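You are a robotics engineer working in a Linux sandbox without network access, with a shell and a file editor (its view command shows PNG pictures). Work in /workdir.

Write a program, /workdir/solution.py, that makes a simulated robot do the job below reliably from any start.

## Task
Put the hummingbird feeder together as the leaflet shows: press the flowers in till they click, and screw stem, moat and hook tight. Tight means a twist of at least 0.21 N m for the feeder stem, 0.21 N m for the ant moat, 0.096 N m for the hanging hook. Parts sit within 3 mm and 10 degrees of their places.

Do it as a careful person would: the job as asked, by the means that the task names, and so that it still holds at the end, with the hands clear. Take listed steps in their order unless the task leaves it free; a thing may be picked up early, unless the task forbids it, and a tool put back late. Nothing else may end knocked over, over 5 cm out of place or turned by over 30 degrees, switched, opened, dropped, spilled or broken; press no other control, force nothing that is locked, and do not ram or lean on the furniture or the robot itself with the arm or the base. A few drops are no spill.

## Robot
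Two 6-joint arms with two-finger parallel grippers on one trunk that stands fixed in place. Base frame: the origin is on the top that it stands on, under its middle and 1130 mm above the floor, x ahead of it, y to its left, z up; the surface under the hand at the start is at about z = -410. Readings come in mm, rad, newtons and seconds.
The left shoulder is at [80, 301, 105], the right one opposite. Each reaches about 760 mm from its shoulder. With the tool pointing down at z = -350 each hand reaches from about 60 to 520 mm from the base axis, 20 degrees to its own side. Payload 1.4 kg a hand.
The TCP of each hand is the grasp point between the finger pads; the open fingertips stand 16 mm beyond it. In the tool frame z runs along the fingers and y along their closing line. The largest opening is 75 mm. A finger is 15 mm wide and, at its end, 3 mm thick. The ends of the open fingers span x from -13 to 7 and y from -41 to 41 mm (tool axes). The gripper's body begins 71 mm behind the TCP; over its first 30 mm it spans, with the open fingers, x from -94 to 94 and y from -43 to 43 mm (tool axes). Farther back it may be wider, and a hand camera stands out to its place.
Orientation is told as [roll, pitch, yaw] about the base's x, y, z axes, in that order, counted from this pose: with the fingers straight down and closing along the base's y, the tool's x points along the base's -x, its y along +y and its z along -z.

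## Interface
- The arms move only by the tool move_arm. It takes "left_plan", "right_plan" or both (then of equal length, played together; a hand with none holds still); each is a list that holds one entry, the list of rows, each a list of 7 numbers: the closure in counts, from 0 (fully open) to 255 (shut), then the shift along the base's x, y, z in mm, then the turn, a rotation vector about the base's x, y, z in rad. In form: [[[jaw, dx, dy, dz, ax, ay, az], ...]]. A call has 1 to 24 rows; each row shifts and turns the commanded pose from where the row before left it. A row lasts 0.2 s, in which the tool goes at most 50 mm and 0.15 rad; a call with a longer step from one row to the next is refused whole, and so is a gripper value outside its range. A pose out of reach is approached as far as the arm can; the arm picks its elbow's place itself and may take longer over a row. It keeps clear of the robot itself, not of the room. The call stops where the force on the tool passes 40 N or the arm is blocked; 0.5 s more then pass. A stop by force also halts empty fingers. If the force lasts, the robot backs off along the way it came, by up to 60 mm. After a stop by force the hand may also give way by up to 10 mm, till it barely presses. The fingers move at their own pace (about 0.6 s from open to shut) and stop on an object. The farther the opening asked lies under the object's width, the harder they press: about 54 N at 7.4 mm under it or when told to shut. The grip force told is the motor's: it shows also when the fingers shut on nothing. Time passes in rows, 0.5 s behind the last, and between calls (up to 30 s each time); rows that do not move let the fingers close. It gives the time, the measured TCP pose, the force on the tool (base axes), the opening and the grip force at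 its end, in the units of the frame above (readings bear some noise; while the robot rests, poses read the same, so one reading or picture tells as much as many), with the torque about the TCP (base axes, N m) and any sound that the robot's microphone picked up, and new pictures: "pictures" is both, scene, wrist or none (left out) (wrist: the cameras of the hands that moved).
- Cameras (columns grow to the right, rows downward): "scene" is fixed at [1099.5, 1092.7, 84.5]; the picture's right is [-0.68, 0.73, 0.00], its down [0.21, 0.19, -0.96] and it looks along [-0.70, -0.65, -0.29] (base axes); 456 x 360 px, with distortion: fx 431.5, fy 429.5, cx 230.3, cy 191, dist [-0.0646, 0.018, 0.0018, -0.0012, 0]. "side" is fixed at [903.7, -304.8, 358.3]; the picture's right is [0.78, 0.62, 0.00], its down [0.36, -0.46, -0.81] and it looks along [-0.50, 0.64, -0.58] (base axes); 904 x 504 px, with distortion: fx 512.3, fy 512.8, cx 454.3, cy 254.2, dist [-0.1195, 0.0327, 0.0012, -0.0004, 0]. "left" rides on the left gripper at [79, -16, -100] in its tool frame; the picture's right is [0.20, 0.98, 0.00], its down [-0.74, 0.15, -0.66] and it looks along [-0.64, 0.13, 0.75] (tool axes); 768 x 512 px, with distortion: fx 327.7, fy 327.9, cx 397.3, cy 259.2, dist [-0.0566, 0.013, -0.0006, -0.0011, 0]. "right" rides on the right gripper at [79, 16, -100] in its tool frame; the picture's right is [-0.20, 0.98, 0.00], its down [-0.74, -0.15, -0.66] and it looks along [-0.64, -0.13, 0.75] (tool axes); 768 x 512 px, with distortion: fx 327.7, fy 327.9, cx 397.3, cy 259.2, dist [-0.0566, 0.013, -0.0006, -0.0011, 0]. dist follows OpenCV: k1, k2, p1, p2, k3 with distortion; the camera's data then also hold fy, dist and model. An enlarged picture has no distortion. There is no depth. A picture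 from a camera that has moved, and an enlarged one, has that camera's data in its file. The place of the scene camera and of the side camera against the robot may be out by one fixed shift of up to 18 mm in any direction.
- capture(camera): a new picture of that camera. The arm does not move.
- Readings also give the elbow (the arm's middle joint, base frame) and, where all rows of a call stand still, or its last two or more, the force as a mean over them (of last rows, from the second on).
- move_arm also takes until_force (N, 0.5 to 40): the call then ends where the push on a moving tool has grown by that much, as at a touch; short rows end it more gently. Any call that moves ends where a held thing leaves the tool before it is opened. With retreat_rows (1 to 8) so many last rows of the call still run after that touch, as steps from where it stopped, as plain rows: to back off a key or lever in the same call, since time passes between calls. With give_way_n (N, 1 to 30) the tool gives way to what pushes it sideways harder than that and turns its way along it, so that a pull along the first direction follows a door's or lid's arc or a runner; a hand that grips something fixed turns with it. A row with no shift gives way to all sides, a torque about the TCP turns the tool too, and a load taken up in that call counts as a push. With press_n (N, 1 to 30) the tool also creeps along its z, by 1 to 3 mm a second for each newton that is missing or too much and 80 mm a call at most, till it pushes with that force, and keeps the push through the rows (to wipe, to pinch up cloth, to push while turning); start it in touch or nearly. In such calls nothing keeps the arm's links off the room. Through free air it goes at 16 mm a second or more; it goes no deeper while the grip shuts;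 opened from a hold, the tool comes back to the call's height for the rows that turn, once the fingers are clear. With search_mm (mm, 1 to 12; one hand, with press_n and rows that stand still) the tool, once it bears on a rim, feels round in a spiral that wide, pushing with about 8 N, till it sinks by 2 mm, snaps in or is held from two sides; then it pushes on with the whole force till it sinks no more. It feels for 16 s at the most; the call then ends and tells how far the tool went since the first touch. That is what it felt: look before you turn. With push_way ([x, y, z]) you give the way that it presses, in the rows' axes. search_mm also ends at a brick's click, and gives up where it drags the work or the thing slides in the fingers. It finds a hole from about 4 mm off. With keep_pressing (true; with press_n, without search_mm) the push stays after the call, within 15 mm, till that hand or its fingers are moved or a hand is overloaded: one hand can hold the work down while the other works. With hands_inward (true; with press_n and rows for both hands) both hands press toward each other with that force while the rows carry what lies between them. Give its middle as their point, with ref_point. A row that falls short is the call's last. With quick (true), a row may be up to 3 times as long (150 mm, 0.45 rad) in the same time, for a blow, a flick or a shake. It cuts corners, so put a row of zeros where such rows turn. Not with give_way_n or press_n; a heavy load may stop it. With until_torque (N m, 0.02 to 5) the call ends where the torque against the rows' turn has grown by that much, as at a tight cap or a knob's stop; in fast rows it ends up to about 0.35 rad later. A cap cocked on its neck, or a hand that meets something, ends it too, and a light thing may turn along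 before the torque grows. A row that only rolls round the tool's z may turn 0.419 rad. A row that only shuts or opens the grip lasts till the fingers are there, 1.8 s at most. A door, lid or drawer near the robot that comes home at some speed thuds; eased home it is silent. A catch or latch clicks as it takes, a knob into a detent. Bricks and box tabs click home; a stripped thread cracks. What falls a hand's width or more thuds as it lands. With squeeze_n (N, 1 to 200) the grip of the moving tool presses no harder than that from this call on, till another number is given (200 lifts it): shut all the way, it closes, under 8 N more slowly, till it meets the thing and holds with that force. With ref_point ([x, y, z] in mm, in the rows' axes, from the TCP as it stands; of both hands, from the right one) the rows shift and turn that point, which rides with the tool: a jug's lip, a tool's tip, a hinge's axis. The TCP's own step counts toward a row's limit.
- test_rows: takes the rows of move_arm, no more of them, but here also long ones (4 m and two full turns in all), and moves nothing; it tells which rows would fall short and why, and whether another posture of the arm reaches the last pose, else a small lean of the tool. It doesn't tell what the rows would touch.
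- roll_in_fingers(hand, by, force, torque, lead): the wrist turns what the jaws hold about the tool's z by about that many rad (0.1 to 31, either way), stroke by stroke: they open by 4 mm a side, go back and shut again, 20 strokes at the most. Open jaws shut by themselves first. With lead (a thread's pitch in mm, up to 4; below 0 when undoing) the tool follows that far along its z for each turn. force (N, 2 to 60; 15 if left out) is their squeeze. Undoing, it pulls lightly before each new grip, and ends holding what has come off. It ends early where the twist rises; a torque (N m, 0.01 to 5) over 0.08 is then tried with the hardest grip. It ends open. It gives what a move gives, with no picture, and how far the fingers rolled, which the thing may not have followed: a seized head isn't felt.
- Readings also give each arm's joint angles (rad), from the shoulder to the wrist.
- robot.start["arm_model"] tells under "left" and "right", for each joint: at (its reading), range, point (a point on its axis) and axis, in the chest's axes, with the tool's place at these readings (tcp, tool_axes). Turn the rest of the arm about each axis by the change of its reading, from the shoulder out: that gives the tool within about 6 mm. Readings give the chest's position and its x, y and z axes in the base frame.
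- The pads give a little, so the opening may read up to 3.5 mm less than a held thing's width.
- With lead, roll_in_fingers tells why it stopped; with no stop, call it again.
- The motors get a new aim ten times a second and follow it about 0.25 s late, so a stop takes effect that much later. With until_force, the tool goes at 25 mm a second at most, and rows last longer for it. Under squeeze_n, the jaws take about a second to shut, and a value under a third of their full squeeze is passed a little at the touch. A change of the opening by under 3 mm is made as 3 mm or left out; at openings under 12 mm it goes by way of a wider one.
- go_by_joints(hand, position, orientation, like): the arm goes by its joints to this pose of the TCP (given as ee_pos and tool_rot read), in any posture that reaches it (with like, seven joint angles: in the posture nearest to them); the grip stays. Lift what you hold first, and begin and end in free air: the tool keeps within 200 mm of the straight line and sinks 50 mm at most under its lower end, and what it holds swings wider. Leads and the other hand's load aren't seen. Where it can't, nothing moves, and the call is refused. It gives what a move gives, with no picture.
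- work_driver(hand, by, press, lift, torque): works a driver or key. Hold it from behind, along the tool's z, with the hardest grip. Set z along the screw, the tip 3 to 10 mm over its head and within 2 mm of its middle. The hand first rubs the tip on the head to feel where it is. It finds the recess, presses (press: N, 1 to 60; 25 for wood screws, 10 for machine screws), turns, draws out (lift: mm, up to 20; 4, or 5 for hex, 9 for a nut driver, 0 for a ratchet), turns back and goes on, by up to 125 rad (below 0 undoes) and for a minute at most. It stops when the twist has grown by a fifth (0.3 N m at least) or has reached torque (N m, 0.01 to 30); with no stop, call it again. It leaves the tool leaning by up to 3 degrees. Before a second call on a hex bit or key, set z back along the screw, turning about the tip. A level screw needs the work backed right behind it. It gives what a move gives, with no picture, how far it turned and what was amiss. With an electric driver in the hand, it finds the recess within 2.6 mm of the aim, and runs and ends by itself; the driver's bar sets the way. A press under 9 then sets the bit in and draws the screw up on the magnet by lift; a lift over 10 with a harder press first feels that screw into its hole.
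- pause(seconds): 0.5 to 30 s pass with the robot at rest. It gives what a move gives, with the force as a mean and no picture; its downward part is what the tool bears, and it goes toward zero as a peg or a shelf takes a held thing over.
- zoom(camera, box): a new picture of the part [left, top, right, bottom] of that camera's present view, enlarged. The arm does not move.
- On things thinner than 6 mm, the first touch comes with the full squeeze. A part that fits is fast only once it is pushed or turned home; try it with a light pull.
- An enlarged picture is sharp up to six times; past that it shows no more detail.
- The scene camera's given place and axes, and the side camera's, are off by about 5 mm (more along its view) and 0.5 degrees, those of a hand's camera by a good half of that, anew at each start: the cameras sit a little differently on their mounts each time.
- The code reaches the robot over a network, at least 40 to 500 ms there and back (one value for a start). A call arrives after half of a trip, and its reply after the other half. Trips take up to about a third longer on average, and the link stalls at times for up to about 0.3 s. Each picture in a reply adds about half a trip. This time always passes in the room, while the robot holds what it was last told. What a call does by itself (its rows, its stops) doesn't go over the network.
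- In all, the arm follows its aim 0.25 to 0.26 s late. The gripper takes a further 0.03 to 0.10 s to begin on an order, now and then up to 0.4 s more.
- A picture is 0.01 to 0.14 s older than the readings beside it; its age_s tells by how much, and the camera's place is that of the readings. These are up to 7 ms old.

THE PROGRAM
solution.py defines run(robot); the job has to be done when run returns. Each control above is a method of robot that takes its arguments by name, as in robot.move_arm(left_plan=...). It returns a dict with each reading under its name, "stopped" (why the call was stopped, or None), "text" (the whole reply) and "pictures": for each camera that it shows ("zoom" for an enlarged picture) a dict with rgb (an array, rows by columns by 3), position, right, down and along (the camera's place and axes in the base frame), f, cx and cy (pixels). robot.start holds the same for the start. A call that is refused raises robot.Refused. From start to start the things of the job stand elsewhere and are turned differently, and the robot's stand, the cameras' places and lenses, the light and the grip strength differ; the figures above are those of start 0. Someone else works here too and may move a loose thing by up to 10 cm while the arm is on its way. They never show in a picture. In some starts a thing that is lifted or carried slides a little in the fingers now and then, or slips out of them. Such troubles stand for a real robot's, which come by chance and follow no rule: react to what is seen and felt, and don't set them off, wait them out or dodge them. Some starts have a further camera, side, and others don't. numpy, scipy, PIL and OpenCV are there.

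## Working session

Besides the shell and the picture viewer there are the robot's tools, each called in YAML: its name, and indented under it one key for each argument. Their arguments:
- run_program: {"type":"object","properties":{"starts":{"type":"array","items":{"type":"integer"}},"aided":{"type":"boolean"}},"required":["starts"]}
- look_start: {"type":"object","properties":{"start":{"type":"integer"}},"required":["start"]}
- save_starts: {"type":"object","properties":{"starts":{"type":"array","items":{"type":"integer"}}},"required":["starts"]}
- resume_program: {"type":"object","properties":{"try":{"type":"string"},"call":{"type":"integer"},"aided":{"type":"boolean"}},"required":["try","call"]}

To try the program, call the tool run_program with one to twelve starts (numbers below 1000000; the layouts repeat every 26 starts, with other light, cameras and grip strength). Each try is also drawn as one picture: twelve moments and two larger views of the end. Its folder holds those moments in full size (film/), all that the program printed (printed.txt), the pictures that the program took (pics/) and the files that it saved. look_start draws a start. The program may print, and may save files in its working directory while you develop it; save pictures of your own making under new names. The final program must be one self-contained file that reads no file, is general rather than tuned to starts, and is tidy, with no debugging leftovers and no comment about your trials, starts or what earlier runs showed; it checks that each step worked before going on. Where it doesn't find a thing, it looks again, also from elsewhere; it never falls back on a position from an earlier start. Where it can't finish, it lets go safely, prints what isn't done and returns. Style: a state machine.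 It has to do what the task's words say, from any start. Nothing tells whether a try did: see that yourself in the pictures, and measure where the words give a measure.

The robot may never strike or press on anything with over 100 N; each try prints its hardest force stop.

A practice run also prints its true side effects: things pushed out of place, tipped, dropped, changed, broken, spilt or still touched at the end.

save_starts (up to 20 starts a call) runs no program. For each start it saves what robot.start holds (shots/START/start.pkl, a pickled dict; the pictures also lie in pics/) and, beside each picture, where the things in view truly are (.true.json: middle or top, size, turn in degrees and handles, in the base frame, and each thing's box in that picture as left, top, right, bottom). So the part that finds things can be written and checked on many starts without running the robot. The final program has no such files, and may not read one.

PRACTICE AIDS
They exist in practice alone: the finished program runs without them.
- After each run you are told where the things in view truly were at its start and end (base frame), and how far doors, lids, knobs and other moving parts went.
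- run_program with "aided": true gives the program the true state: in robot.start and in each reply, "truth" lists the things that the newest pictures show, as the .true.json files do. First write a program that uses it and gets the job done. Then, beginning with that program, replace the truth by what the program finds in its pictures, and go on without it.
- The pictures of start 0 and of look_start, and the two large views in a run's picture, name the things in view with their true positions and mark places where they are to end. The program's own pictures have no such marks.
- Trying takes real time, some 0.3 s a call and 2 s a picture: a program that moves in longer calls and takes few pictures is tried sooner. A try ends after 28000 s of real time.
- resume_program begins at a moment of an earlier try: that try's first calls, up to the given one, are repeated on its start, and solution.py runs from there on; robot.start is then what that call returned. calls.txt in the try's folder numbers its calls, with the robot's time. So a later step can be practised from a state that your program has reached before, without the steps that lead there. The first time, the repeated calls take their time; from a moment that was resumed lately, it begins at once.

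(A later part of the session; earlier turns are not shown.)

View /workdir/pics/f1.png

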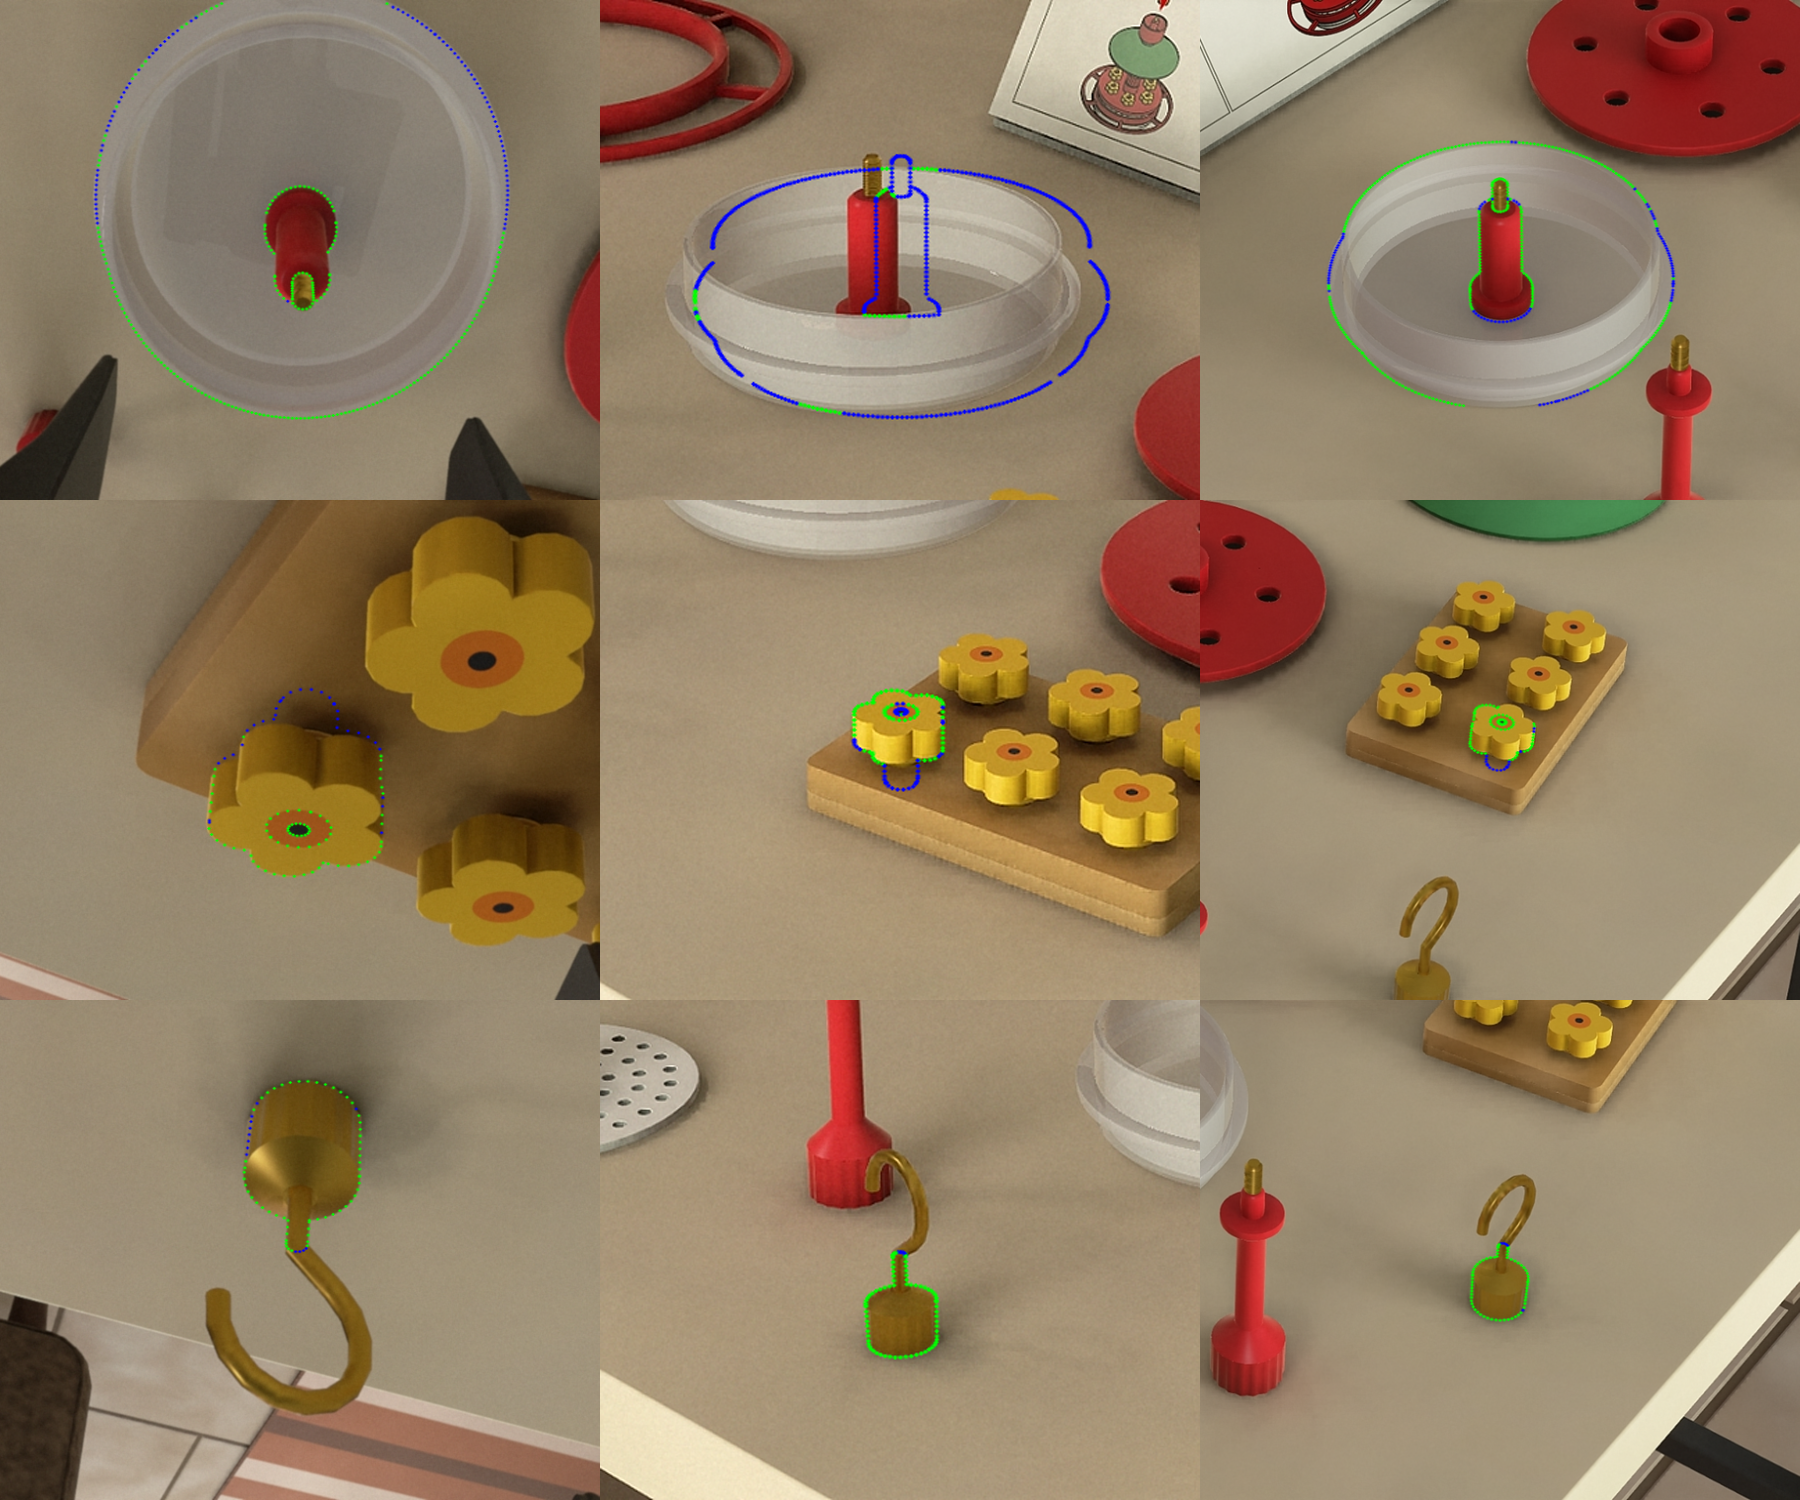

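```bash
cd /workdir/dev; ls -la; cat p10_geom.py p20_parts.py
```

```text
total 10904
drwxr-xr-x 2 agent agent    4096 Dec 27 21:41 .
drwxr-xr-x 7 agent agent    4096 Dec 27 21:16 ..
-rw-r--r-- 1 agent agent    1318 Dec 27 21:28 an3.py
-rw-r--r-- 1 agent agent    1205 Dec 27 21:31 an4.py
-rw-r--r-- 1 agent agent    1660 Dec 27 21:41 an5.py
-rw-r--r-- 1 agent agent    1923 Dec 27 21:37 an7.py
-rw-r--r-- 1 agent agent     634 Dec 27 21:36 an7b.py
-rw-r--r-- 1 agent agent    2571 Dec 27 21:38 an7c.py
-rw-r--r-- 1 agent agent    1434 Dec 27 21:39 an7d.py
-rw-r--r-- 1 agent agent    1576 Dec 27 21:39 an7e.py
-rw-r--r-- 1 agent agent 6185035 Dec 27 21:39 b7.pkl
-rw-r--r-- 1 agent agent 4868602 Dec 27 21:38 cal7.pkl
-rw-r--r-- 1 agent agent    1189 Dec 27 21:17 ex1.py
-rw-r--r-- 1 agent agent    1015 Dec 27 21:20 ex2.py
-rw-r--r-- 1 agent agent     914 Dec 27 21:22 ex3.py
-rw-r--r-- 1 agent agent    1370 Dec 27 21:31 ex4.py
-rw-r--r-- 1 agent agent    2330 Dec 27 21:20 exlib.py
-rw-r--r-- 1 agent agent    1599 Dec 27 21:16 kin0.py
-rwxr-xr-x 1 agent agent      55 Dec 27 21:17 mk.sh
-rw-r--r-- 1 agent agent    1812 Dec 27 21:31 p10_geom.py
-rw-r--r-- 1 agent agent    6172 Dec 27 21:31 p20_parts.py
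-rw-r--r-- 1 agent agent    7173 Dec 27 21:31 p30_vision.py
-rw-r--r-- 1 agent agent    1231 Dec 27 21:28 tl.py
-rw-r--r-- 1 agent agent    1629 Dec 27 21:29 unroll.py
-rw-r--r-- 1 agent agent    1145 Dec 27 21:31 vt.py
import cv2
import numpy as np
from scipy.spatial.transform import Rotation

UP = np.array([0.0, 0.0, 1.0])
DOWNWARD = np.diag([-1.0, 1.0, -1.0])      # tool axes with the fingers straight down
TABLE_Z = -410.0


# ---------------------------------------------------------------- geometry

def unit(v):
    v = np.asarray(v, float)
    return v / np.maximum(np.linalg.norm(v, axis=-1, keepdims=True), 1e-12)


def turn(rotvec):
    return cv2.Rodrigues(np.asarray(rotvec, float))[0]


def rotvec(matrix):
    return Rotation.from_matrix(matrix).as_rotvec()


def turn_onto(a, b):
    """The shortest turn that takes direction a to direction b."""
    axis = np.cross(a, b)
    return turn(unit(axis) * np.arctan2(np.linalg.norm(axis), np.dot(a, b)))


def wrap(angle, period=2 * np.pi):
    return (angle + period / 2) % period - period / 2


class Pose:
    """A rigid placement: axes R and origin p."""

    def __init__(self, p=(0, 0, 0), R=None):
        self.p = np.array(p, float)
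        self.R = np.eye(3) if R is None else np.array(R, float)

    def __matmul__(self, other):
        return Pose(self.p + self.R @ other.p, self.R @ other.R)

    def __call__(self, points):
        return np.asarray(points, float) @ self.R.T + self.p

    @property
    def inverse(self):
        return Pose(-self.R.T @ self.p, self.R.T)

    @property
    def axis(self):
        return self.R[:, 2]

    def shifted(self, shift):
        return Pose(self.p + shift, self.R)

    def turned(self, R, about=None):
        about = self.p if about is None else about
        return Pose(about + R @ (self.p - about), R @ self.R)

    def nudged(self, step):
        return Pose(self.p + step[:3], turn(step[3:]) @ self.R)

    def step_to(self, other):
        return np.r_[other.p - self.p, rotvec(other.R @ self.R.T)]


# ---------------------------------------------------------------- the parts

# Colours are given relative to the table top's.
COLOURS = {
    "table": (1.0, 1.0, 1.0), "red": (0.9, 0.25, 0.32), "green": (0.3, 0.65, 0.45),
    "yellow": (1.15, 0.97, 0.38), "orange": (1.1, 0.6, 0.25), "brass": (0.75, 0.6, 0.22),
    "white": (1.15, 1.22, 1.38), "clear": (0.95, 1.0, 1.09), "dark": (0.25, 0.22, 0.25),
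    "wood": (0.8, 0.65, 0.45),
}
COLOUR_NAMES = list(COLOURS)


def lathe(colour, *outline, at=(0.0, 0.0)):
    """Segments (x, y, r0, z0, r1, z1, colour) of a surface turned about a vertical axis."""
    return [(*at, *a, *b, COLOUR_NAMES.index(colour)) for a, b in zip(outline, outline[1:])]


def stud(z, length):
    return lathe("brass", (2.9, z), (2.9, z + length - 1), (2, z + length), (0, z + length))


def petals():
    angles = np.arange(5) * 2 * np.pi / 5
    return sum((lathe("yellow", (0, 12), (5.3, 12), (5.3, 21), (0, 21),
                      at=(7.3 * np.cos(a), 7.3 * np.sin(a))) for a in angles), [])


# Each shape stands on its own z = 0, sizes in mm.
SHAPES = {name: np.array(segments) for name, segments in {
    "dish": lathe("clear", (57, 0), (60, 3), (60, 13), (66, 14), (66, 16), (60, 16), (60, 34),
                  (58, 34), (58, 3), (0, 3))
    + lathe("red", (12, 3), (12, 10), (8, 10), (8, 48), (6, 50), (0, 50)) + stud(50, 12),
    "ring": lathe("red", (60.6, 0), (66, 0), (66, 10), (65, 11), (60.6, 11), (60.6, 0))
    + lathe("red", (86, 0), (90, 0), (90, 4), (89, 5), (86, 5), (86, 0)),
    "guard": lathe("white", (8.5, 0), (52, 0), (52, 3), (13, 3), (13, 15), (12, 16), (8.5, 16),
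                   (8.5, 0)),
    "cover": lathe("red", (8.5, 6), (56, 6), (56, 0), (57.5, 0), (57.5, 6), (64, 6), (64, 9),
                   (63, 10), (14, 10), (14, 23), (13, 24), (8.5, 24), (8.5, 6)),
    "flower": lathe("yellow", (0, 0), (4, 0), (4.5, 1), (4.5, 12))
    + lathe("yellow", (5, 21), (0, 21)) + petals()
    + lathe("orange", (4.5, 21.1), (0, 21.1)) + lathe("dark", (1.5, 21.2), (0, 21.2)),
    "stem": lathe("red", (0, 0), (12.5, 0), (13, 15), (5, 23), (5, 67), (11, 73), (11, 75), (4, 75),
                  (4, 85), (0, 85)) + stud(85, 12),
    "shade": lathe("green", (4.6, 24), (67, 0), (69, 0), (69, 1.5), (40, 16), (13, 25), (13, 34),
                   (4.6, 34), (4.6, 24)),
    "moat": lathe("red", (0, 0), (21, 0), (24, 3), (24, 25.5), (23.5, 26), (21.5, 26), (21.5, 3),
                  (7, 3), (7, 29), (0, 29)) + stud(29, 10),
    "hook": lathe("brass", (0, 0), (9.7, 0), (10, 12.5), (1.8, 15.5), (1.8, 27), (0, 27)),
}.items()}


class Part:
    def __init__(self, kind, pose):
        self.kind = kind
        self.pose = pose

    @property
    def shape(self):
        return SHAPES[self.kind]

    def cast(self, eye, rays):
        """How far each ray from eye runs till it meets the part, and the colour there."""
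        x, y, r0, z0, r1, z1, colour = self.shape.T
        o = self.pose.inverse(eye)
        d = rays @ self.pose.R
        dx, dy, dz = d[:, :1], d[:, 1:2], d[:, 2:]
        ox, oy = o[0] - x, o[1] - y
        flat = z0 == z1
        slope = (r1 - r0) / np.where(flat, 1, z1 - z0)
        radius = r0 + slope * (o[2] - z0)
        a = dx ** 2 + dy ** 2 - (slope * dz) ** 2
        b = ox * dx + oy * dy - radius * slope * dz
        c = ox ** 2 + oy ** 2 - radius ** 2
        with np.errstate(divide="ignore", invalid="ignore"):
            t = (z0 - o[2]) / dz
            r = np.hypot(ox + t * dx, oy + t * dy)
            reach = np.where(flat & (t > 0) & ((r - r0) * (r - r1) <= 0), t, np.inf)
            root = np.sqrt(b * b - a * c)
            for t in ((-b - root) / a, (-b + root) / a):
                z = o[2] + t * dz
                hit = ~flat & (t > 0) & ((z - z0) * (z - z1) <= 0)
                reach = np.minimum(reach, np.where(hit, t, np.inf))
        return reach.min(1), colour[reach.argmin(1)].astype(int)

    def contours(self, eye, spacing):
        """Points and tangents on the creases and on the outlines as seen from eye."""
        o = self.pose.inverse(eye)
        points, tangents = [], []
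        rims = np.unique(np.r_[self.shape[:, :4], self.shape[:, [0, 1, 4, 5]]], axis=0)
        for x, y, r, z in rims[rims[:, 2] > 0]:
            a = np.linspace(0, 2 * np.pi, max(16, int(2 * np.pi * r / spacing)), endpoint=False)
            points.append(np.c_[x + r * np.cos(a), y + r * np.sin(a), 0 * a + z])
            tangents.append(np.c_[-np.sin(a), np.cos(a), 0 * a])
        for x, y, r0, z0, r1, z1, _ in self.shape:
            if z0 == z1:
                continue
            cosine = (r0 + (r1 - r0) / (z1 - z0) * (o[2] - z0)) / np.hypot(o[0] - x, o[1] - y)
            count = int(np.hypot(r1 - r0, z1 - z0) / spacing + 0.5)
            if abs(cosine) >= 1 or not count:
                continue
            share = (np.arange(count)[:, None] + 0.5) / count
            for side in (-1, 1):
                a = np.arctan2(o[1] - y, o[0] - x) + side * np.arccos(cosine)
                ends = np.array([[x + r * np.cos(a), y + r * np.sin(a), z]
                                 for r, z in ((r0, z0), (r1, z1))])
                points.append(ends[0] + share * (ends[1] - ends[0]))
                tangents.append(np.tile(unit(ends[1] - ends[0]), (count, 1)))
        return self.pose(np.vstack(points)), np.vstack(tangents) @ self.pose.R.T


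def first_hit(parts, eye, rays):
    """Distance, colour and part index of what each ray meets first (the table if nothing)."""
    reach = np.full(len(rays), np.inf)
    colour = np.zeros(len(rays), int)
    which = np.full(len(rays), -1)
    for index, part in enumerate(parts):
        top = part.shape[:, [3, 5]].max()
        radius = np.hypot(part.shape[:, 2].max() + np.abs(part.shape[:, :2]).max(), top / 2) + 1
        miss = np.linalg.norm(np.cross(rays, part.pose([0, 0, top / 2]) - eye), axis=1)
        near = np.flatnonzero(miss < radius)
        if len(near):
            t, c = part.cast(eye, rays[near])
            nearer = t < reach[near]
            hit = near[nearer]
            reach[hit], colour[hit], which[hit] = t[nearer], c[nearer], index
    return reach, colour, which
```

```bash
cd /workdir/dev; cat p30_vision.py; cat kin0.py exlib.py; cat vt.py tl.py
```

```text
# ---------------------------------------------------------------- pictures

def tone(colour):
    """Hue shares and a lightly weighted brightness, so that shadows change it little."""
    total = colour.sum(-1, keepdims=True) + 0.06
    return np.concatenate([(colour + 0.02) / total, 0.08 * np.log(total)], -1)


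TONES = tone(np.array(list(COLOURS.values())))


class View:
    """One picture with its camera; colours are relative to the table top's."""

    def __init__(self, picture, pose, table_colour):
        self.pose = pose
        self.focal = np.array([picture["f"], picture.get("fy", picture["f"])])
        self.centre = np.array([picture["cx"], picture["cy"]])
        self.dist = np.array(picture.get("dist", np.zeros(5)), float)
        self.colour = cv2.GaussianBlur(picture["rgb"].astype(np.float32), (0, 0), 0.8)
        self.colour /= np.float32(table_colour)
        self.size = np.array(self.colour.shape[1::-1])
        self.hidden = np.zeros(self.colour.shape[:2], np.uint8)

    def project(self, points):
        q = self.pose.inverse(points)
        depth = np.maximum(q[..., 2], 1.0)
        x, y = np.clip(q[..., 0] / depth, -3, 3), np.clip(q[..., 1] / depth, -3, 3)
        k1, k2, p1, p2, k3 = self.dist
        r2 = x * x + y * y
        gain = 1 + r2 * (k1 + r2 * (k2 + r2 * k3))
        return self.centre + self.focal * np.stack(
            [x * gain + 2 * p1 * x * y + p2 * (r2 + 2 * x * x),
             y * gain + 2 * p2 * x * y + p1 * (r2 + 2 * y * y)], -1)

    def rays(self, pixels):
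        matrix = np.diag([*self.focal, 1.0])
        matrix[:2, 2] = self.centre
        flat = cv2.undistortPoints(np.reshape(pixels, (-1, 1, 2)).astype(float), matrix, self.dist)
        return unit(np.c_[flat[:, 0], np.ones(len(flat))] @ self.pose.R.T)

    def scale(self, point):
        """Pixels to the millimetre at a point."""
        return self.focal[0] / max(self.pose.inverse(point)[2], 20.0)

    def shows(self, pixels, margin=2):
        inside = np.all((pixels >= margin) & (pixels < self.size - 1 - margin), axis=-1)
        u, v = np.moveaxis(np.clip(pixels, 0, self.size - 1).astype(int), -1, 0)
        return inside & (self.hidden[v, u] == 0)

    def sample(self, pixels):
        """Colours at a two-dimensional array of pixels."""
        return cv2.remap(self.colour, pixels.astype(np.float32), None, cv2.INTER_LINEAR,
                         borderMode=cv2.BORDER_REPLICATE)


class Edges:
    """The changes of colour that some parts should cause in a view, and where they do."""

    def __init__(self, view, parts, others, spacing):
        eye = view.pose.p
        found = [part.contours(eye, spacing) for part in parts]
        points, tangents = (np.vstack(column) for column in zip(*found))
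        seen = view.shows(view.project(points))
        points, tangents = points[seen], tangents[seen]
        across = unit(np.cross(points - eye, tangents))
        scene = [*parts, *others]
        t0, c0, _ = first_hit(scene, eye, unit(points - 0.08 * across - eye))
        t1, c1, _ = first_hit(scene, eye, unit(points + 0.08 * across - eye))
        keep = (c0 != c1) & (np.minimum(t0, t1) > np.linalg.norm(points - eye, axis=1) - 2)
        self.view = view
        self.points = points[keep]
        self.change = TONES[c1[keep]] - TONES[c0[keep]]
        along = unit(view.project(self.points + 0.1 * tangents[keep]) - view.project(self.points))
        normal = along[:, ::-1] * [1, -1]
        aside = view.project(self.points + 0.1 * across[keep]) - view.project(self.points)
        self.normal = normal * np.sign(np.sum(normal * aside, 1))[:, None]

    def search(self, reach):
        """Looks for each edge up to reach pixels to either side of where it should be."""
        view = self.view
        offsets = np.arange(-int(reach) - 5, int(reach) + 6)
        start = view.project(self.points)
        line = start[:, None] + offsets[:, None] * self.normal[:, None]
        aside = 1.5 * (self.normal[:, ::-1] * [1, -1])[:, None]
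        colour = sum(view.sample(line + k * aside) for k in (-1, 0, 1)) / 3
        strength = np.sum(self.change ** 2, 1)
        level = np.einsum("nsk,nk->ns", tone(colour), self.change / strength[:, None])
        rise = (level[:, 4:] - level[:, :-4])[:, 3:-3] * view.shows(line[:, 5:-5])
        best = np.argmax(np.minimum(rise, 0.7 + 0.1 * rise)
                         * np.exp(-0.5 * (offsets[5:-5] / (1.2 * reach)) ** 2), 1)
        rows = np.arange(len(best))[:, None]
        self.found = rise[rows[:, 0], best] > 0.22
        window = colour[rows, best[:, None] + np.arange(1, 10)]
        span = window[:, -1] - window[:, 0]
        share = np.einsum("nsk,nk->ns", window - window[:, :1], span)
        share = np.clip(share / (np.sum(span ** 2, 1)[:, None] + 1e-9), 0, 1)
        offset = offsets[5 + best] + 4.5 - share.sum(1)
        self.pixels = start + offset[:, None] * self.normal
        self.weight = self.found * np.minimum(1, np.sqrt(strength) / 0.12) ** 2

    def misfit(self, points):
        return np.sum((self.view.project(points) - self.pixels) * self.normal, 1)


def fit(view, parts, others=(), slack=6.0, shift=10.0, tilt=0.05, spin=0.01):
    """Moves the parts as one body onto their edges in the view.

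    slack is how far (mm) they may be off in the picture; shift (mm), tilt and spin (rad) tell how
    well their pose is known. Returns the share of the edges that agree and the covariance.
    """
    first = parts[0].pose
    seats = [first.inverse @ part.pose for part in parts]
    scale = view.scale(first.p)
    prior = np.diag(np.r_[np.ones(3) / np.square(shift), np.ones(3) / tilt ** 2])
    prior[3:, 3:] += np.outer(first.axis, first.axis) * (1 / spin ** 2 - 1 / tilt ** 2)
    width = max(part.shape[:, 2].max() for part in parts)
    share, information = 0.0, prior
    reach = max(slack * scale, 4)
    for final in (False,) * int(np.ceil(np.log(reach / 4) / np.log(1.7))) + (False, True):
        edges = Edges(view, parts, others, np.clip(width / 16, 0.8, 3.0))
        if len(edges.points) < 12:
            return 0.0, np.linalg.inv(prior)
        edges.search(reach)
        pose = parts[0].pose
        local = pose.inverse(edges.points)
        for cutoff in np.geomspace(1.5 * reach, max(reach / 2.5, 2.5), 4):
            error = edges.misfit(pose(local))
            slopes = np.stack([edges.misfit(pose.nudged(step)(local)) - error
                               for step in 1e-4 * np.eye(6)], 1) / 1e-4
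            weight = edges.weight * np.maximum(0, 1 - (error / cutoff) ** 2) ** 2
            weight = weight / (0.5 * cutoff) ** 2 * min(1, 60 / (weight.sum() + 1e-9))
            information = slopes.T @ (weight[:, None] * slopes) + prior
            pull = slopes.T @ (weight * error) + prior @ first.step_to(pose)
            pose = pose.nudged(-np.linalg.solve(information, pull))
        for part, seat in zip(parts, seats):
            part.pose = pose @ seat
        if final:
            close = np.abs(edges.misfit(pose(local))) < max(1.5, 0.5 * scale)
            share = np.mean(edges.found & close)
        reach = max(reach / 1.7, 4)
    return share, np.linalg.inv(information)

import numpy as np, cv2, pickle
from scipy.spatial.transform import Rotation as Rot
R0=np.diag([-1.,1.,-1.])
def rv(v): return Rot.from_rotvec(np.asarray(v,float)).as_matrix()
def lg(R): return Rot.from_matrix(R).as_rotvec()
def rpy2R(a): return Rot.from_euler('xyz',a).as_matrix()@R0
def Rz(a): return rv([0,0,a])
def Ry(a): return rv([0,a,0])
class Chain:
    def __init__(s,m,chest):
        s.idx=[0,1,3,4,5,6]
        s.at=np.array(m['at'])[s.idx]; s.rng=np.array(m['range'])[s.idx]
        s.pt=np.array(m['point'])[s.idx]+chest; ax=np.array(m['axis'])[s.idx]; s.ax=ax/np.linalg.norm(ax,axis=1)[:,None]
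        s.tcp=np.array(m['tcp'])+chest; 
        U,_,V=np.linalg.svd(np.array(m['tool_axes']).T); s.R=U@V
    def frames(s,q):
        R=np.eye(3);t=np.zeros(3);P=[];A=[]
        for i in range(6):
            P.append(R@s.pt[i]+t);A.append(R@s.ax[i])
            Q=cv2.Rodrigues(s.ax[i]*(q[i]-s.at[i]))[0]
            t=t+R@(s.pt[i]-Q@s.pt[i]);R=R@Q
        return R@s.tcp+t,R@s.R,np.array(P),np.array(A)
    def fk(s,q): return s.frames(q)[:2]
    def ik(s,p,R,q0=None):
        q=np.array([-np.arctan2(p[1]-s.pt[0][1],p[0]-60)*-s.ax[0][2],1.3,1.2,0.6,1.57,0]) if q0 is None else np.array(q0,float)
        for it in range(60):
            p1,R1,P,A=s.frames(q)
            e=np.r_[p-p1,200*lg(R@R1.T)]
            if np.linalg.norm(e)<0.01: break
            J=np.vstack([np.cross(A,p1-P).T,200*A.T])
            dq=J.T@np.linalg.solve(J@J.T+25*np.eye(6),e)
            dq*=min(1,0.3/np.abs(dq).max())
            q=np.clip(q+dq,s.rng[:,0],s.rng[:,1])
        return q,np.linalg.norm(e)
np.set_printoptions(precision=2,suppress=True,linewidth=170)
class Arm:
    def __init__(s,robot,hand):
        s.r=robot;s.h=hand;s.last=robot.start
        s.p,s.R=s.read();s.jaw=0
    def read(s,r=None):
        r=r or s.last
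        return np.array(r[s.h+'_ee_pos']),rpy2R(r[s.h+'_tool_rot'])
    def rows(s,rows,**k):
        r=s.r.move_arm(**{s.h+'_plan':[[[float(v) for v in w] for w in rows]]},**k)
        for w in rows:
            s.p=s.p+np.array(w[1:4]);s.R=rv(w[4:7])@s.R
        s.last=r; s.show(); return r
    def show(s,tag=''):
        r=s.last;p,R=s.read()
        print(tag,f"t{r['t']:.1f}",s.h[0],'cmd',s.p,'err',p-s.p,np.degrees(lg(R@s.R.T)),'F',r[s.h+'_ft_force'],'T',r[s.h+'_ft_torque'],'w',r[s.h+'_grip_width'],r[s.h+'_grasp_force'],r['stopped'] or '')
    def go(s,p,R=None,step=40,hold=0,**k):
        R=s.R if R is None else R
        d=np.array(p,float)-s.p;a=lg(R@s.R.T)
        n=max(1,int(np.ceil(max(np.linalg.norm(d)/step,np.linalg.norm(a)/0.14))))
        rows=[[s.jaw,*(d/n),*(a/n)]]*n+[[s.jaw,0,0,0,0,0,0]]*hold
        while len(rows)>24:
            s.rows(rows[:24]);rows=rows[24:]
        return s.rows(rows,**k)
LOG=[]
def keep(tag,r):
    LOG.append((tag,r))
def dump():
    for t,r in LOG:
        for k,v in r.get('pictures',{}).items():
            if isinstance(v.get('rgb'),np.ndarray): v['rgb']=cv2.imencode('.png',v['rgb'][:,:,::-1])[1].tobytes()
    pickle.dump(LOG,open('log.pkl','wb'))
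def T(robot,name):
    return [np.array(t['centre']) for t in robot.start['truth'] if name in t['name']]
def pose(p,yaw=0,tilt=0):
    az=np.arctan2(p[1]-300,p[0]-60)
    return Rz(az)@Ry(-np.radians(tilt))@Rz(np.radians(yaw))@R0
def proj(c,P):
    P=np.atleast_2d(P)-c['position']
    X=np.stack([P@c['right'],P@c['down'],P@c['along']],1)
    x,y=X[:,0]/X[:,2],X[:,1]/X[:,2]
    if 'dist' in c:
        k1,k2,p1,p2,k3=c['dist'];r2=x*x+y*y;g=1+k1*r2+k2*r2*r2
        x,y=x*g+2*p1*x*y+p2*(r2+2*x*x),y*g+p1*(r2+2*y*y)+2*p2*x*y
    return np.stack([c['f']*x+c['cx'],c.get('fy',c['f'])*y+c['cy']],1),X[:,2]
def zoom_at(robot,cam,c,P,size,tag):
    uv,z=proj(c,P);h,w=c['rgb'].shape[:2]
    hh=max(h/12,size/2*c['f']/z[0]);ww=hh*w/h
    u=np.clip(uv[0,0],ww,w-ww);v=np.clip(uv[0,1],hh,h-hh)
    r=robot.zoom(camera=cam,box=[float(u-ww),float(v-hh),float(u+ww),float(v+hh)]);keep(tag,r);return r
from tl import *
for f in ('p10_geom','p20_parts','p30_vision'): exec(open(f'/workdir/dev/{f}.py').read())
np.set_printoptions(precision=2,suppress=True,linewidth=170)
def campose(c):
    U,_,V=np.linalg.svd(np.array([c['right'],c['down'],c['along']]).T);return Pose(c['position'],U@V)
def toolpose(r,h='left'): return Pose(r[h+'_ee_pos'],Rotation.from_euler('xyz',r[h+'_tool_rot']).as_matrix()@DOWNWARD)
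def truth_parts(T):
    P=[]
    for t in T:
        k=t['name'].split()[-1];k='flower' if k=='port' else k
        if k in SHAPES: P.append(Part(k,Pose([*t['centre'][:2],t['foot_top_z'][0]],turn([0,0,np.radians(t['yaw'])]))))
    return P
def draw(view,rgb,parts,others=(),sc=1,reach=4):
    im=cv2.resize(rgb,None,fx=sc,fy=sc,interpolation=cv2.INTER_CUBIC)
    for p in parts:
        e=Edges(view,[p],[q for q in [*parts,*others] if q is not p],1.5)
        if len(e.points)<2: continue
        e.search(reach);m=e.misfit(e.points)
        for uv,f,d in zip(view.project(e.points),e.found,m):
            cv2.circle(im,tuple(((uv+0.5)*sc*16-8).astype(int)),14,(0,255,0) if f and abs(d)<1.5 else (0,0,255),-1,cv2.LINE_AA,4)
    return im
import pickle,cv2,numpy as np,glob
def rundir(n): return sorted(glob.glob(f"/workdir/runs/{n:03d}_*" if isinstance(n,int) else "/workdir/runs/%03d_start%s"%(int(n.split("_")[0]),n.split("_")[1])))[0]
def load(n):
    L=pickle.load(open(rundir(n)+'/log.pkl','rb'))
    for t,r in L:
        for v in r.get('pictures',{}).values():
            if isinstance(v['rgb'],bytes): v['rgb']=cv2.imdecode(np.frombuffer(v['rgb'],np.uint8),1)[:,:,::-1].copy()
    return L
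def pic(r): return list(r['pictures'].values())[0]
def sheet(ims,name,cols=3,w=None,labels=None):
    w=w or ims[0].shape[1];h=int(round(w*ims[0].shape[0]/ims[0].shape[1]))
    out=[]
    for i,im in enumerate(ims):
        s=min(w/im.shape[1],h/im.shape[0]);im=cv2.resize(np.ascontiguousarray(im[:,:,::-1]),None,fx=s,fy=s,interpolation=cv2.INTER_AREA if s<1 else cv2.INTER_CUBIC)[:h,:w]
        o=np.zeros((h,w,3),np.uint8);o[:im.shape[0],:im.shape[1]]=im
        if labels: cv2.putText(o,str(labels[i]),(4,16),0,0.5,(0,0,0),3);cv2.putText(o,str(labels[i]),(4,16),0,0.5,(0,255,255),1)
        out.append(o)
    while len(out)%cols: out.append(out[0]*0)
    cv2.imwrite('/workdir/pics/'+name+'.png',np.vstack([np.hstack(out[i:i+cols]) for i in range(0,len(out),cols)]))
```

```bash
cd /workdir/dev; cat an7.py an7c.py an7e.py ex4.py; ls ../runs ../pics ../start0/pics
```

```text
from vt import *
import sys,time
def coarse(v,P):
    cl=np.argmin(((tone(v.colour)[:,:,None,:3]-TONES[:,:3])**2).sum(-1),2)
    G=np.mgrid[8:760:6,8:500:6].reshape(2,-1).T;_,cc,_=first_hit(P,v.pose.p,v.rays(G));m=np.isin(cc,(1,2,3));X=v.pose.p+200*v.rays(G)[m];cc=cc[m]
    if m.sum()<30: return False
    base=v.pose;best=None
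    for a in np.arange(-.1,.1,.01):
      for b in np.arange(-.1,.1,.01):
        v.pose=Pose(base.p,base.R@turn([a,b,0]));uv=v.project(X);ok=v.shows(uv);u=uv[ok].astype(int)
        s=np.sum(cl[u[:,1],u[:,0]]==cc[ok])
        if best is None or s>best[0]: best=(s,v.pose)
    v.pose=best[1];return True
OUT={}
for s in (0,29,58,87):
    L=load(f'7_{s}');T=L[0][1]['truth'];D=[]
    c=L[0][1]['pictures']['left'];tb=np.median(c['rgb'][20:120,150:600].reshape(-1,3),0)
    for i,(t,r) in enumerate(L):
        if t!='v': continue
        c=r['pictures']['left'];v=View(c,campose(c),tb);P=truth_parts(T);P0=truth_parts(T)
        v.hidden[:]=cv2.dilate((v.colour.max(2)<0.55).astype(np.uint8),np.ones((7,7)));v.hidden[:190]=0
        base=v.pose;p0=P[0].pose
        if s==58: tp=toolpose(r);v.pose=v.pose.turned(turn(tp.axis*-0.115),tp.p)
        if not coarse(v,P): continue
        sh,cov=fit(v,P,slack=14,shift=20,tilt=0.1,spin=0.1)
        v.pose=p0@P[0].pose.inverse@v.pose
        E=[]
        for k,p in enumerate(P0):
            if p.kind=='flower': continue
            e=Edges(v,[p],[q for q in P0 if q is not p],2.5)
            if len(e.points)<10: continue
            e.search(4);ok=e.found
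            E.append((k,e.points[ok],e.pixels[ok],e.normal[ok],e.weight[ok]))
        D.append(dict(share=sh,true=(v.pose.p,v.pose.R),read=(base.p,base.R),r={k:x for k,x in r.items() if k not in('pictures','truth')},E=E,cam={k:x for k,x in c.items() if k!='rgb'}))
    print(s,np.array([d['share'] for d in D]))
    OUT[s]=(D,L[0][1]['arm_model'],T)
pickle.dump(OUT,open('cal7.pkl','wb'))
from vt import *
from kin0 import Chain
from scipy.optimize import least_squares
O=pickle.load(open('cal7.pkl','rb'))
class V(View):
    def __init__(s,c):
        s.focal=np.array([c['f'],c['fy']]);s.centre=np.array([c['cx'],c['cy']]);s.dist=np.array(c['dist'])
def prep(s):
    D,M,T=O[s];C=Chain(M['left'],np.array([0,0,105.]))
    D=[d for d in D if d['share']>0.55 and len(d['E'])>=2]
    m=[toolpose(d['r']).inverse@Pose(*d['read']) for d in D];mount=Pose(np.mean([x.p for x in m],0),turn(np.mean([rotvec(x.R) for x in m],0)))
    for d in D:
        d['qj']=np.array(d['r']['left_joint angles'])[C.idx];tp=toolpose(d['r'])
        d['qe']=C.ik(tp.p,tp.R,d['qj'])[0];t2=Pose(*d['read'])@mount.inverse;d['qk']=C.ik(t2.p,t2.R,d['qj'])[0]
        d['qc']=C.ik(*d['r']['cmd'],d['qj'])[0]
        p,R,P,A=C.frames(d['qj'])
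        # gravity torques from rough masses
        ms=[(1.5,(P[1]+P[2])/2,1),(1.0,(P[2]+P[3])/2,2),(0.45,(P[3]+P[4])/2,3),(0.4,P[5],4),(0.6,P[5]+R[:,2]*40,5)]
        d['tg']=np.array([sum(np.dot(A[j],np.cross(c-P[j],[0,0,-9.81*mm]))/1000 for mm,c,k in ms if k>=j) for j in range(6)])
        d['v']=V(d['cam']);d['k']=np.concatenate([[e[0]]*len(e[1]) for e in d['E']]).astype(int)[::3]
        for i,n in enumerate(('X','U','N','W')): d[n]=np.concatenate([e[i+1] for e in d['E']])[::3]
    return D,C,mount,len(T)
def solve(s,key,feat,PR):
    D,C,mount,n=PR
    nf=feat(D[0]).shape[1]
    def cam(x,d):
        return Pose(*C.fk(d[key]+x[:6]+feat(d)@x[12:12+nf]))@mount.nudged(x[6:12])
    def res(x):
        off=np.c_[x[12+nf:].reshape(-1,2),np.zeros(n)];o=[]
        for d in D:
            d['v'].pose=cam(x,d);o.append(np.sum((d['v'].project(d['X']+off[d['k']])-d['U'])*d['N'],1)*np.sqrt(d['W']))
        return np.concatenate(o+[x[:6]/0.1,x[6:9]/3,x[9:12]/0.1,x[12:12+nf]/0.1,x[12+nf:]/0.1])
    r=least_squares(res,np.zeros(12+nf+2*n),loss='soft_l1',f_scale=0.7,x_scale='jac',max_nfev=12);x=r.x
    print(s,key,'mad px',np.mean(np.minimum(np.abs(r.fun),3)).round(3),'off',np.degrees(x[:6]),'mnt',x[6:9],np.degrees(x[9:12]),'f',x[12:12+nf]*1000)
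    return x,cam
if __name__=='__main__':
  for s in O:
    PR=prep(s);D=PR[0]
    print('qe-qj',np.std([d['qe']-d['qj'] for d in D],0)*1000,'qk-qj',np.std([d['qk']-d['qj'] for d in D],0)*1000,'qk-qe',np.std([d['qk']-d['qe'] for d in D],0)*1000)
    none=lambda d:np.zeros((6,0))
    sag=lambda d:np.diag(d['tg'])[:,1:4]
    sb=lambda d:np.c_[sag(d),np.diag(np.tanh((d['qc']-d['qk'])/0.003))]
    for key in ('qj','qe','qk'): solve(s,key,none,PR)
    solve(s,'qk',sag,PR);solve(s,'qk',sb,PR)
from vt import *
from scipy.optimize import least_squares
B=pickle.load(open('b7.pkl','rb'))
def solve(s,key,feat,show=False,base=False):
    D,C,mount=B[s];mount=Pose(*mount);nf=feat(D[0]).shape[1]
    def err(x,d):
        T=Pose(*C.fk(d[key]+x[:6]+feat(d)@x[18:]))
        if base: T=Pose(x[12:15],turn(x[15:18]))@T
        return (T@mount.nudged(x[6:12])).step_to(Pose(*d['pose']))
    Ws=[np.linalg.cholesky(np.linalg.inv(np.linalg.inv(d['H'])*2+np.diag([.3]*3+[.002]*3)**2)).T for d in D]
    def res(x): return np.concatenate([W@err(x,d) for d,W in zip(D,Ws)]+[x[:6]/0.1,x[6:9]/3,x[9:12]/0.1,x[12:15]/3,x[15:18]/0.02,x[18:]/0.1])
    r=least_squares(res,np.zeros(18+nf),x_scale='jac');x=r.x
    E=np.array([err(x,d) for d in D])
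    # error at a point 150 mm in front of camera
    Et=np.array([e[:3]+np.cross(e[3:],d['tcp']-[0,0,40]-d['pose'][0]) for e,d in zip(E,D)])
    print(s,key,'chi',np.sqrt(np.mean(r.fun**2)).round(2),'tcp',Et.std(0),'rot',np.degrees(E[:,3:].std(0)),'off',np.degrees(x[:6]),'mnt',x[6:9],np.degrees(x[9:12]),'f',x[18:]*1000,*((x[12:15],np.degrees(x[15:18])) if base else ()))
    if show:
        for d,e,t in zip(D,E,Et): print(d['qj'],(d['qc']-d['qe'])*1000,t,np.degrees(e[3:]))
none=lambda d:np.zeros((6,0))
sag=lambda d:np.diag(d['tg'])[:,1:4]
sb=lambda d:np.c_[sag(d),np.diag(np.tanh((d['qc']-d['qe'])/0.003))]
gain=lambda d:np.c_[sb(d),np.diag(d['qj']-[0,1.2,1.5,0.3,1.57,0])]
if __name__=='__main__':
  for s in B:
    solve(s,'qe',none);solve(s,'qe',sag);solve(s,'qe',sb);solve(s,'qk',sb);solve(s,'qe',sb,base=True);solve(s,'qe',gain)
def run(robot):
    L=Arm(robot,'left');Rr=Arm(robot,'right'); S=robot.start;keep('start',S)
    C=Chain(S['arm_model']['left'],np.array([0,0,105.]))
    Rr.go([300,-250,112])
    L.show=lambda *a:None
    L.go([380,320,0]);L.go([380,320,-200])
    rng=np.random.default_rng(0);n=0
    pts=[]
    while len(pts)<45:
        az=rng.uniform(-0.7,0.95);rad=rng.uniform(250,520);z=rng.uniform(-290,-150)
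        p=np.array([60+rad*np.cos(az),300+rad*np.sin(az),z])
        if p[0]<310: continue
        yaw=rng.choice([0,0,rng.uniform(-100,100)]);tilt=rng.choice([0,0,rng.uniform(-20,35)])
        if az>0.4 and yaw<-50 or az<-0.3 and yaw<-40: continue
        R=pose(p,yaw,tilt);q,e=C.ik(p,R)
        if e>0.1 or q[2]<0.6: continue
        pts.append((p,R))
    for p,R in pts:
        r=L.go(p,R,hold=1,pictures='wrist');keep('v',r);r['cmd']=(L.p.copy(),L.R.copy())
        if 'out of reach' in r['text']: print('short');L.p,L.R=L.read()
    p=np.array([300,200,-250.]);L.go(p,pose(p,0,-10))
    for jaw in (0,128,200,255):
        L.jaw=jaw;r=L.go(L.p,hold=4,pictures='wrist');keep(f'jaw{jaw}',r)
        keep(f'jz{jaw}',robot.zoom(camera='left',box=[270,150,530,323]))
    L.jaw=128
    for yaw in (0,45,90,-45):
        r=L.go(p,pose(p,yaw,0));keep('pose',r)
        for cam in ('scene','side'): zoom_at(robot,cam,S['pictures'][cam],p+[20,0,50],200,'g'+cam)
    dump()
../pics:
d1.png
f1.png
f2.png
g_scene.png
g_wz.png
l1.png
leaf.png
s1.png
s2.png
u1.png

../runs:
001_start0
004_start0
005_start0
006_start0
006_start31
007_start0
007_start29
007_start58
007_start87

../start0/pics:
000_left.json
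000_left.png
000_right.json
000_right.png
000_scene.json
000_scene.png
000_side.json
000_side.png
```

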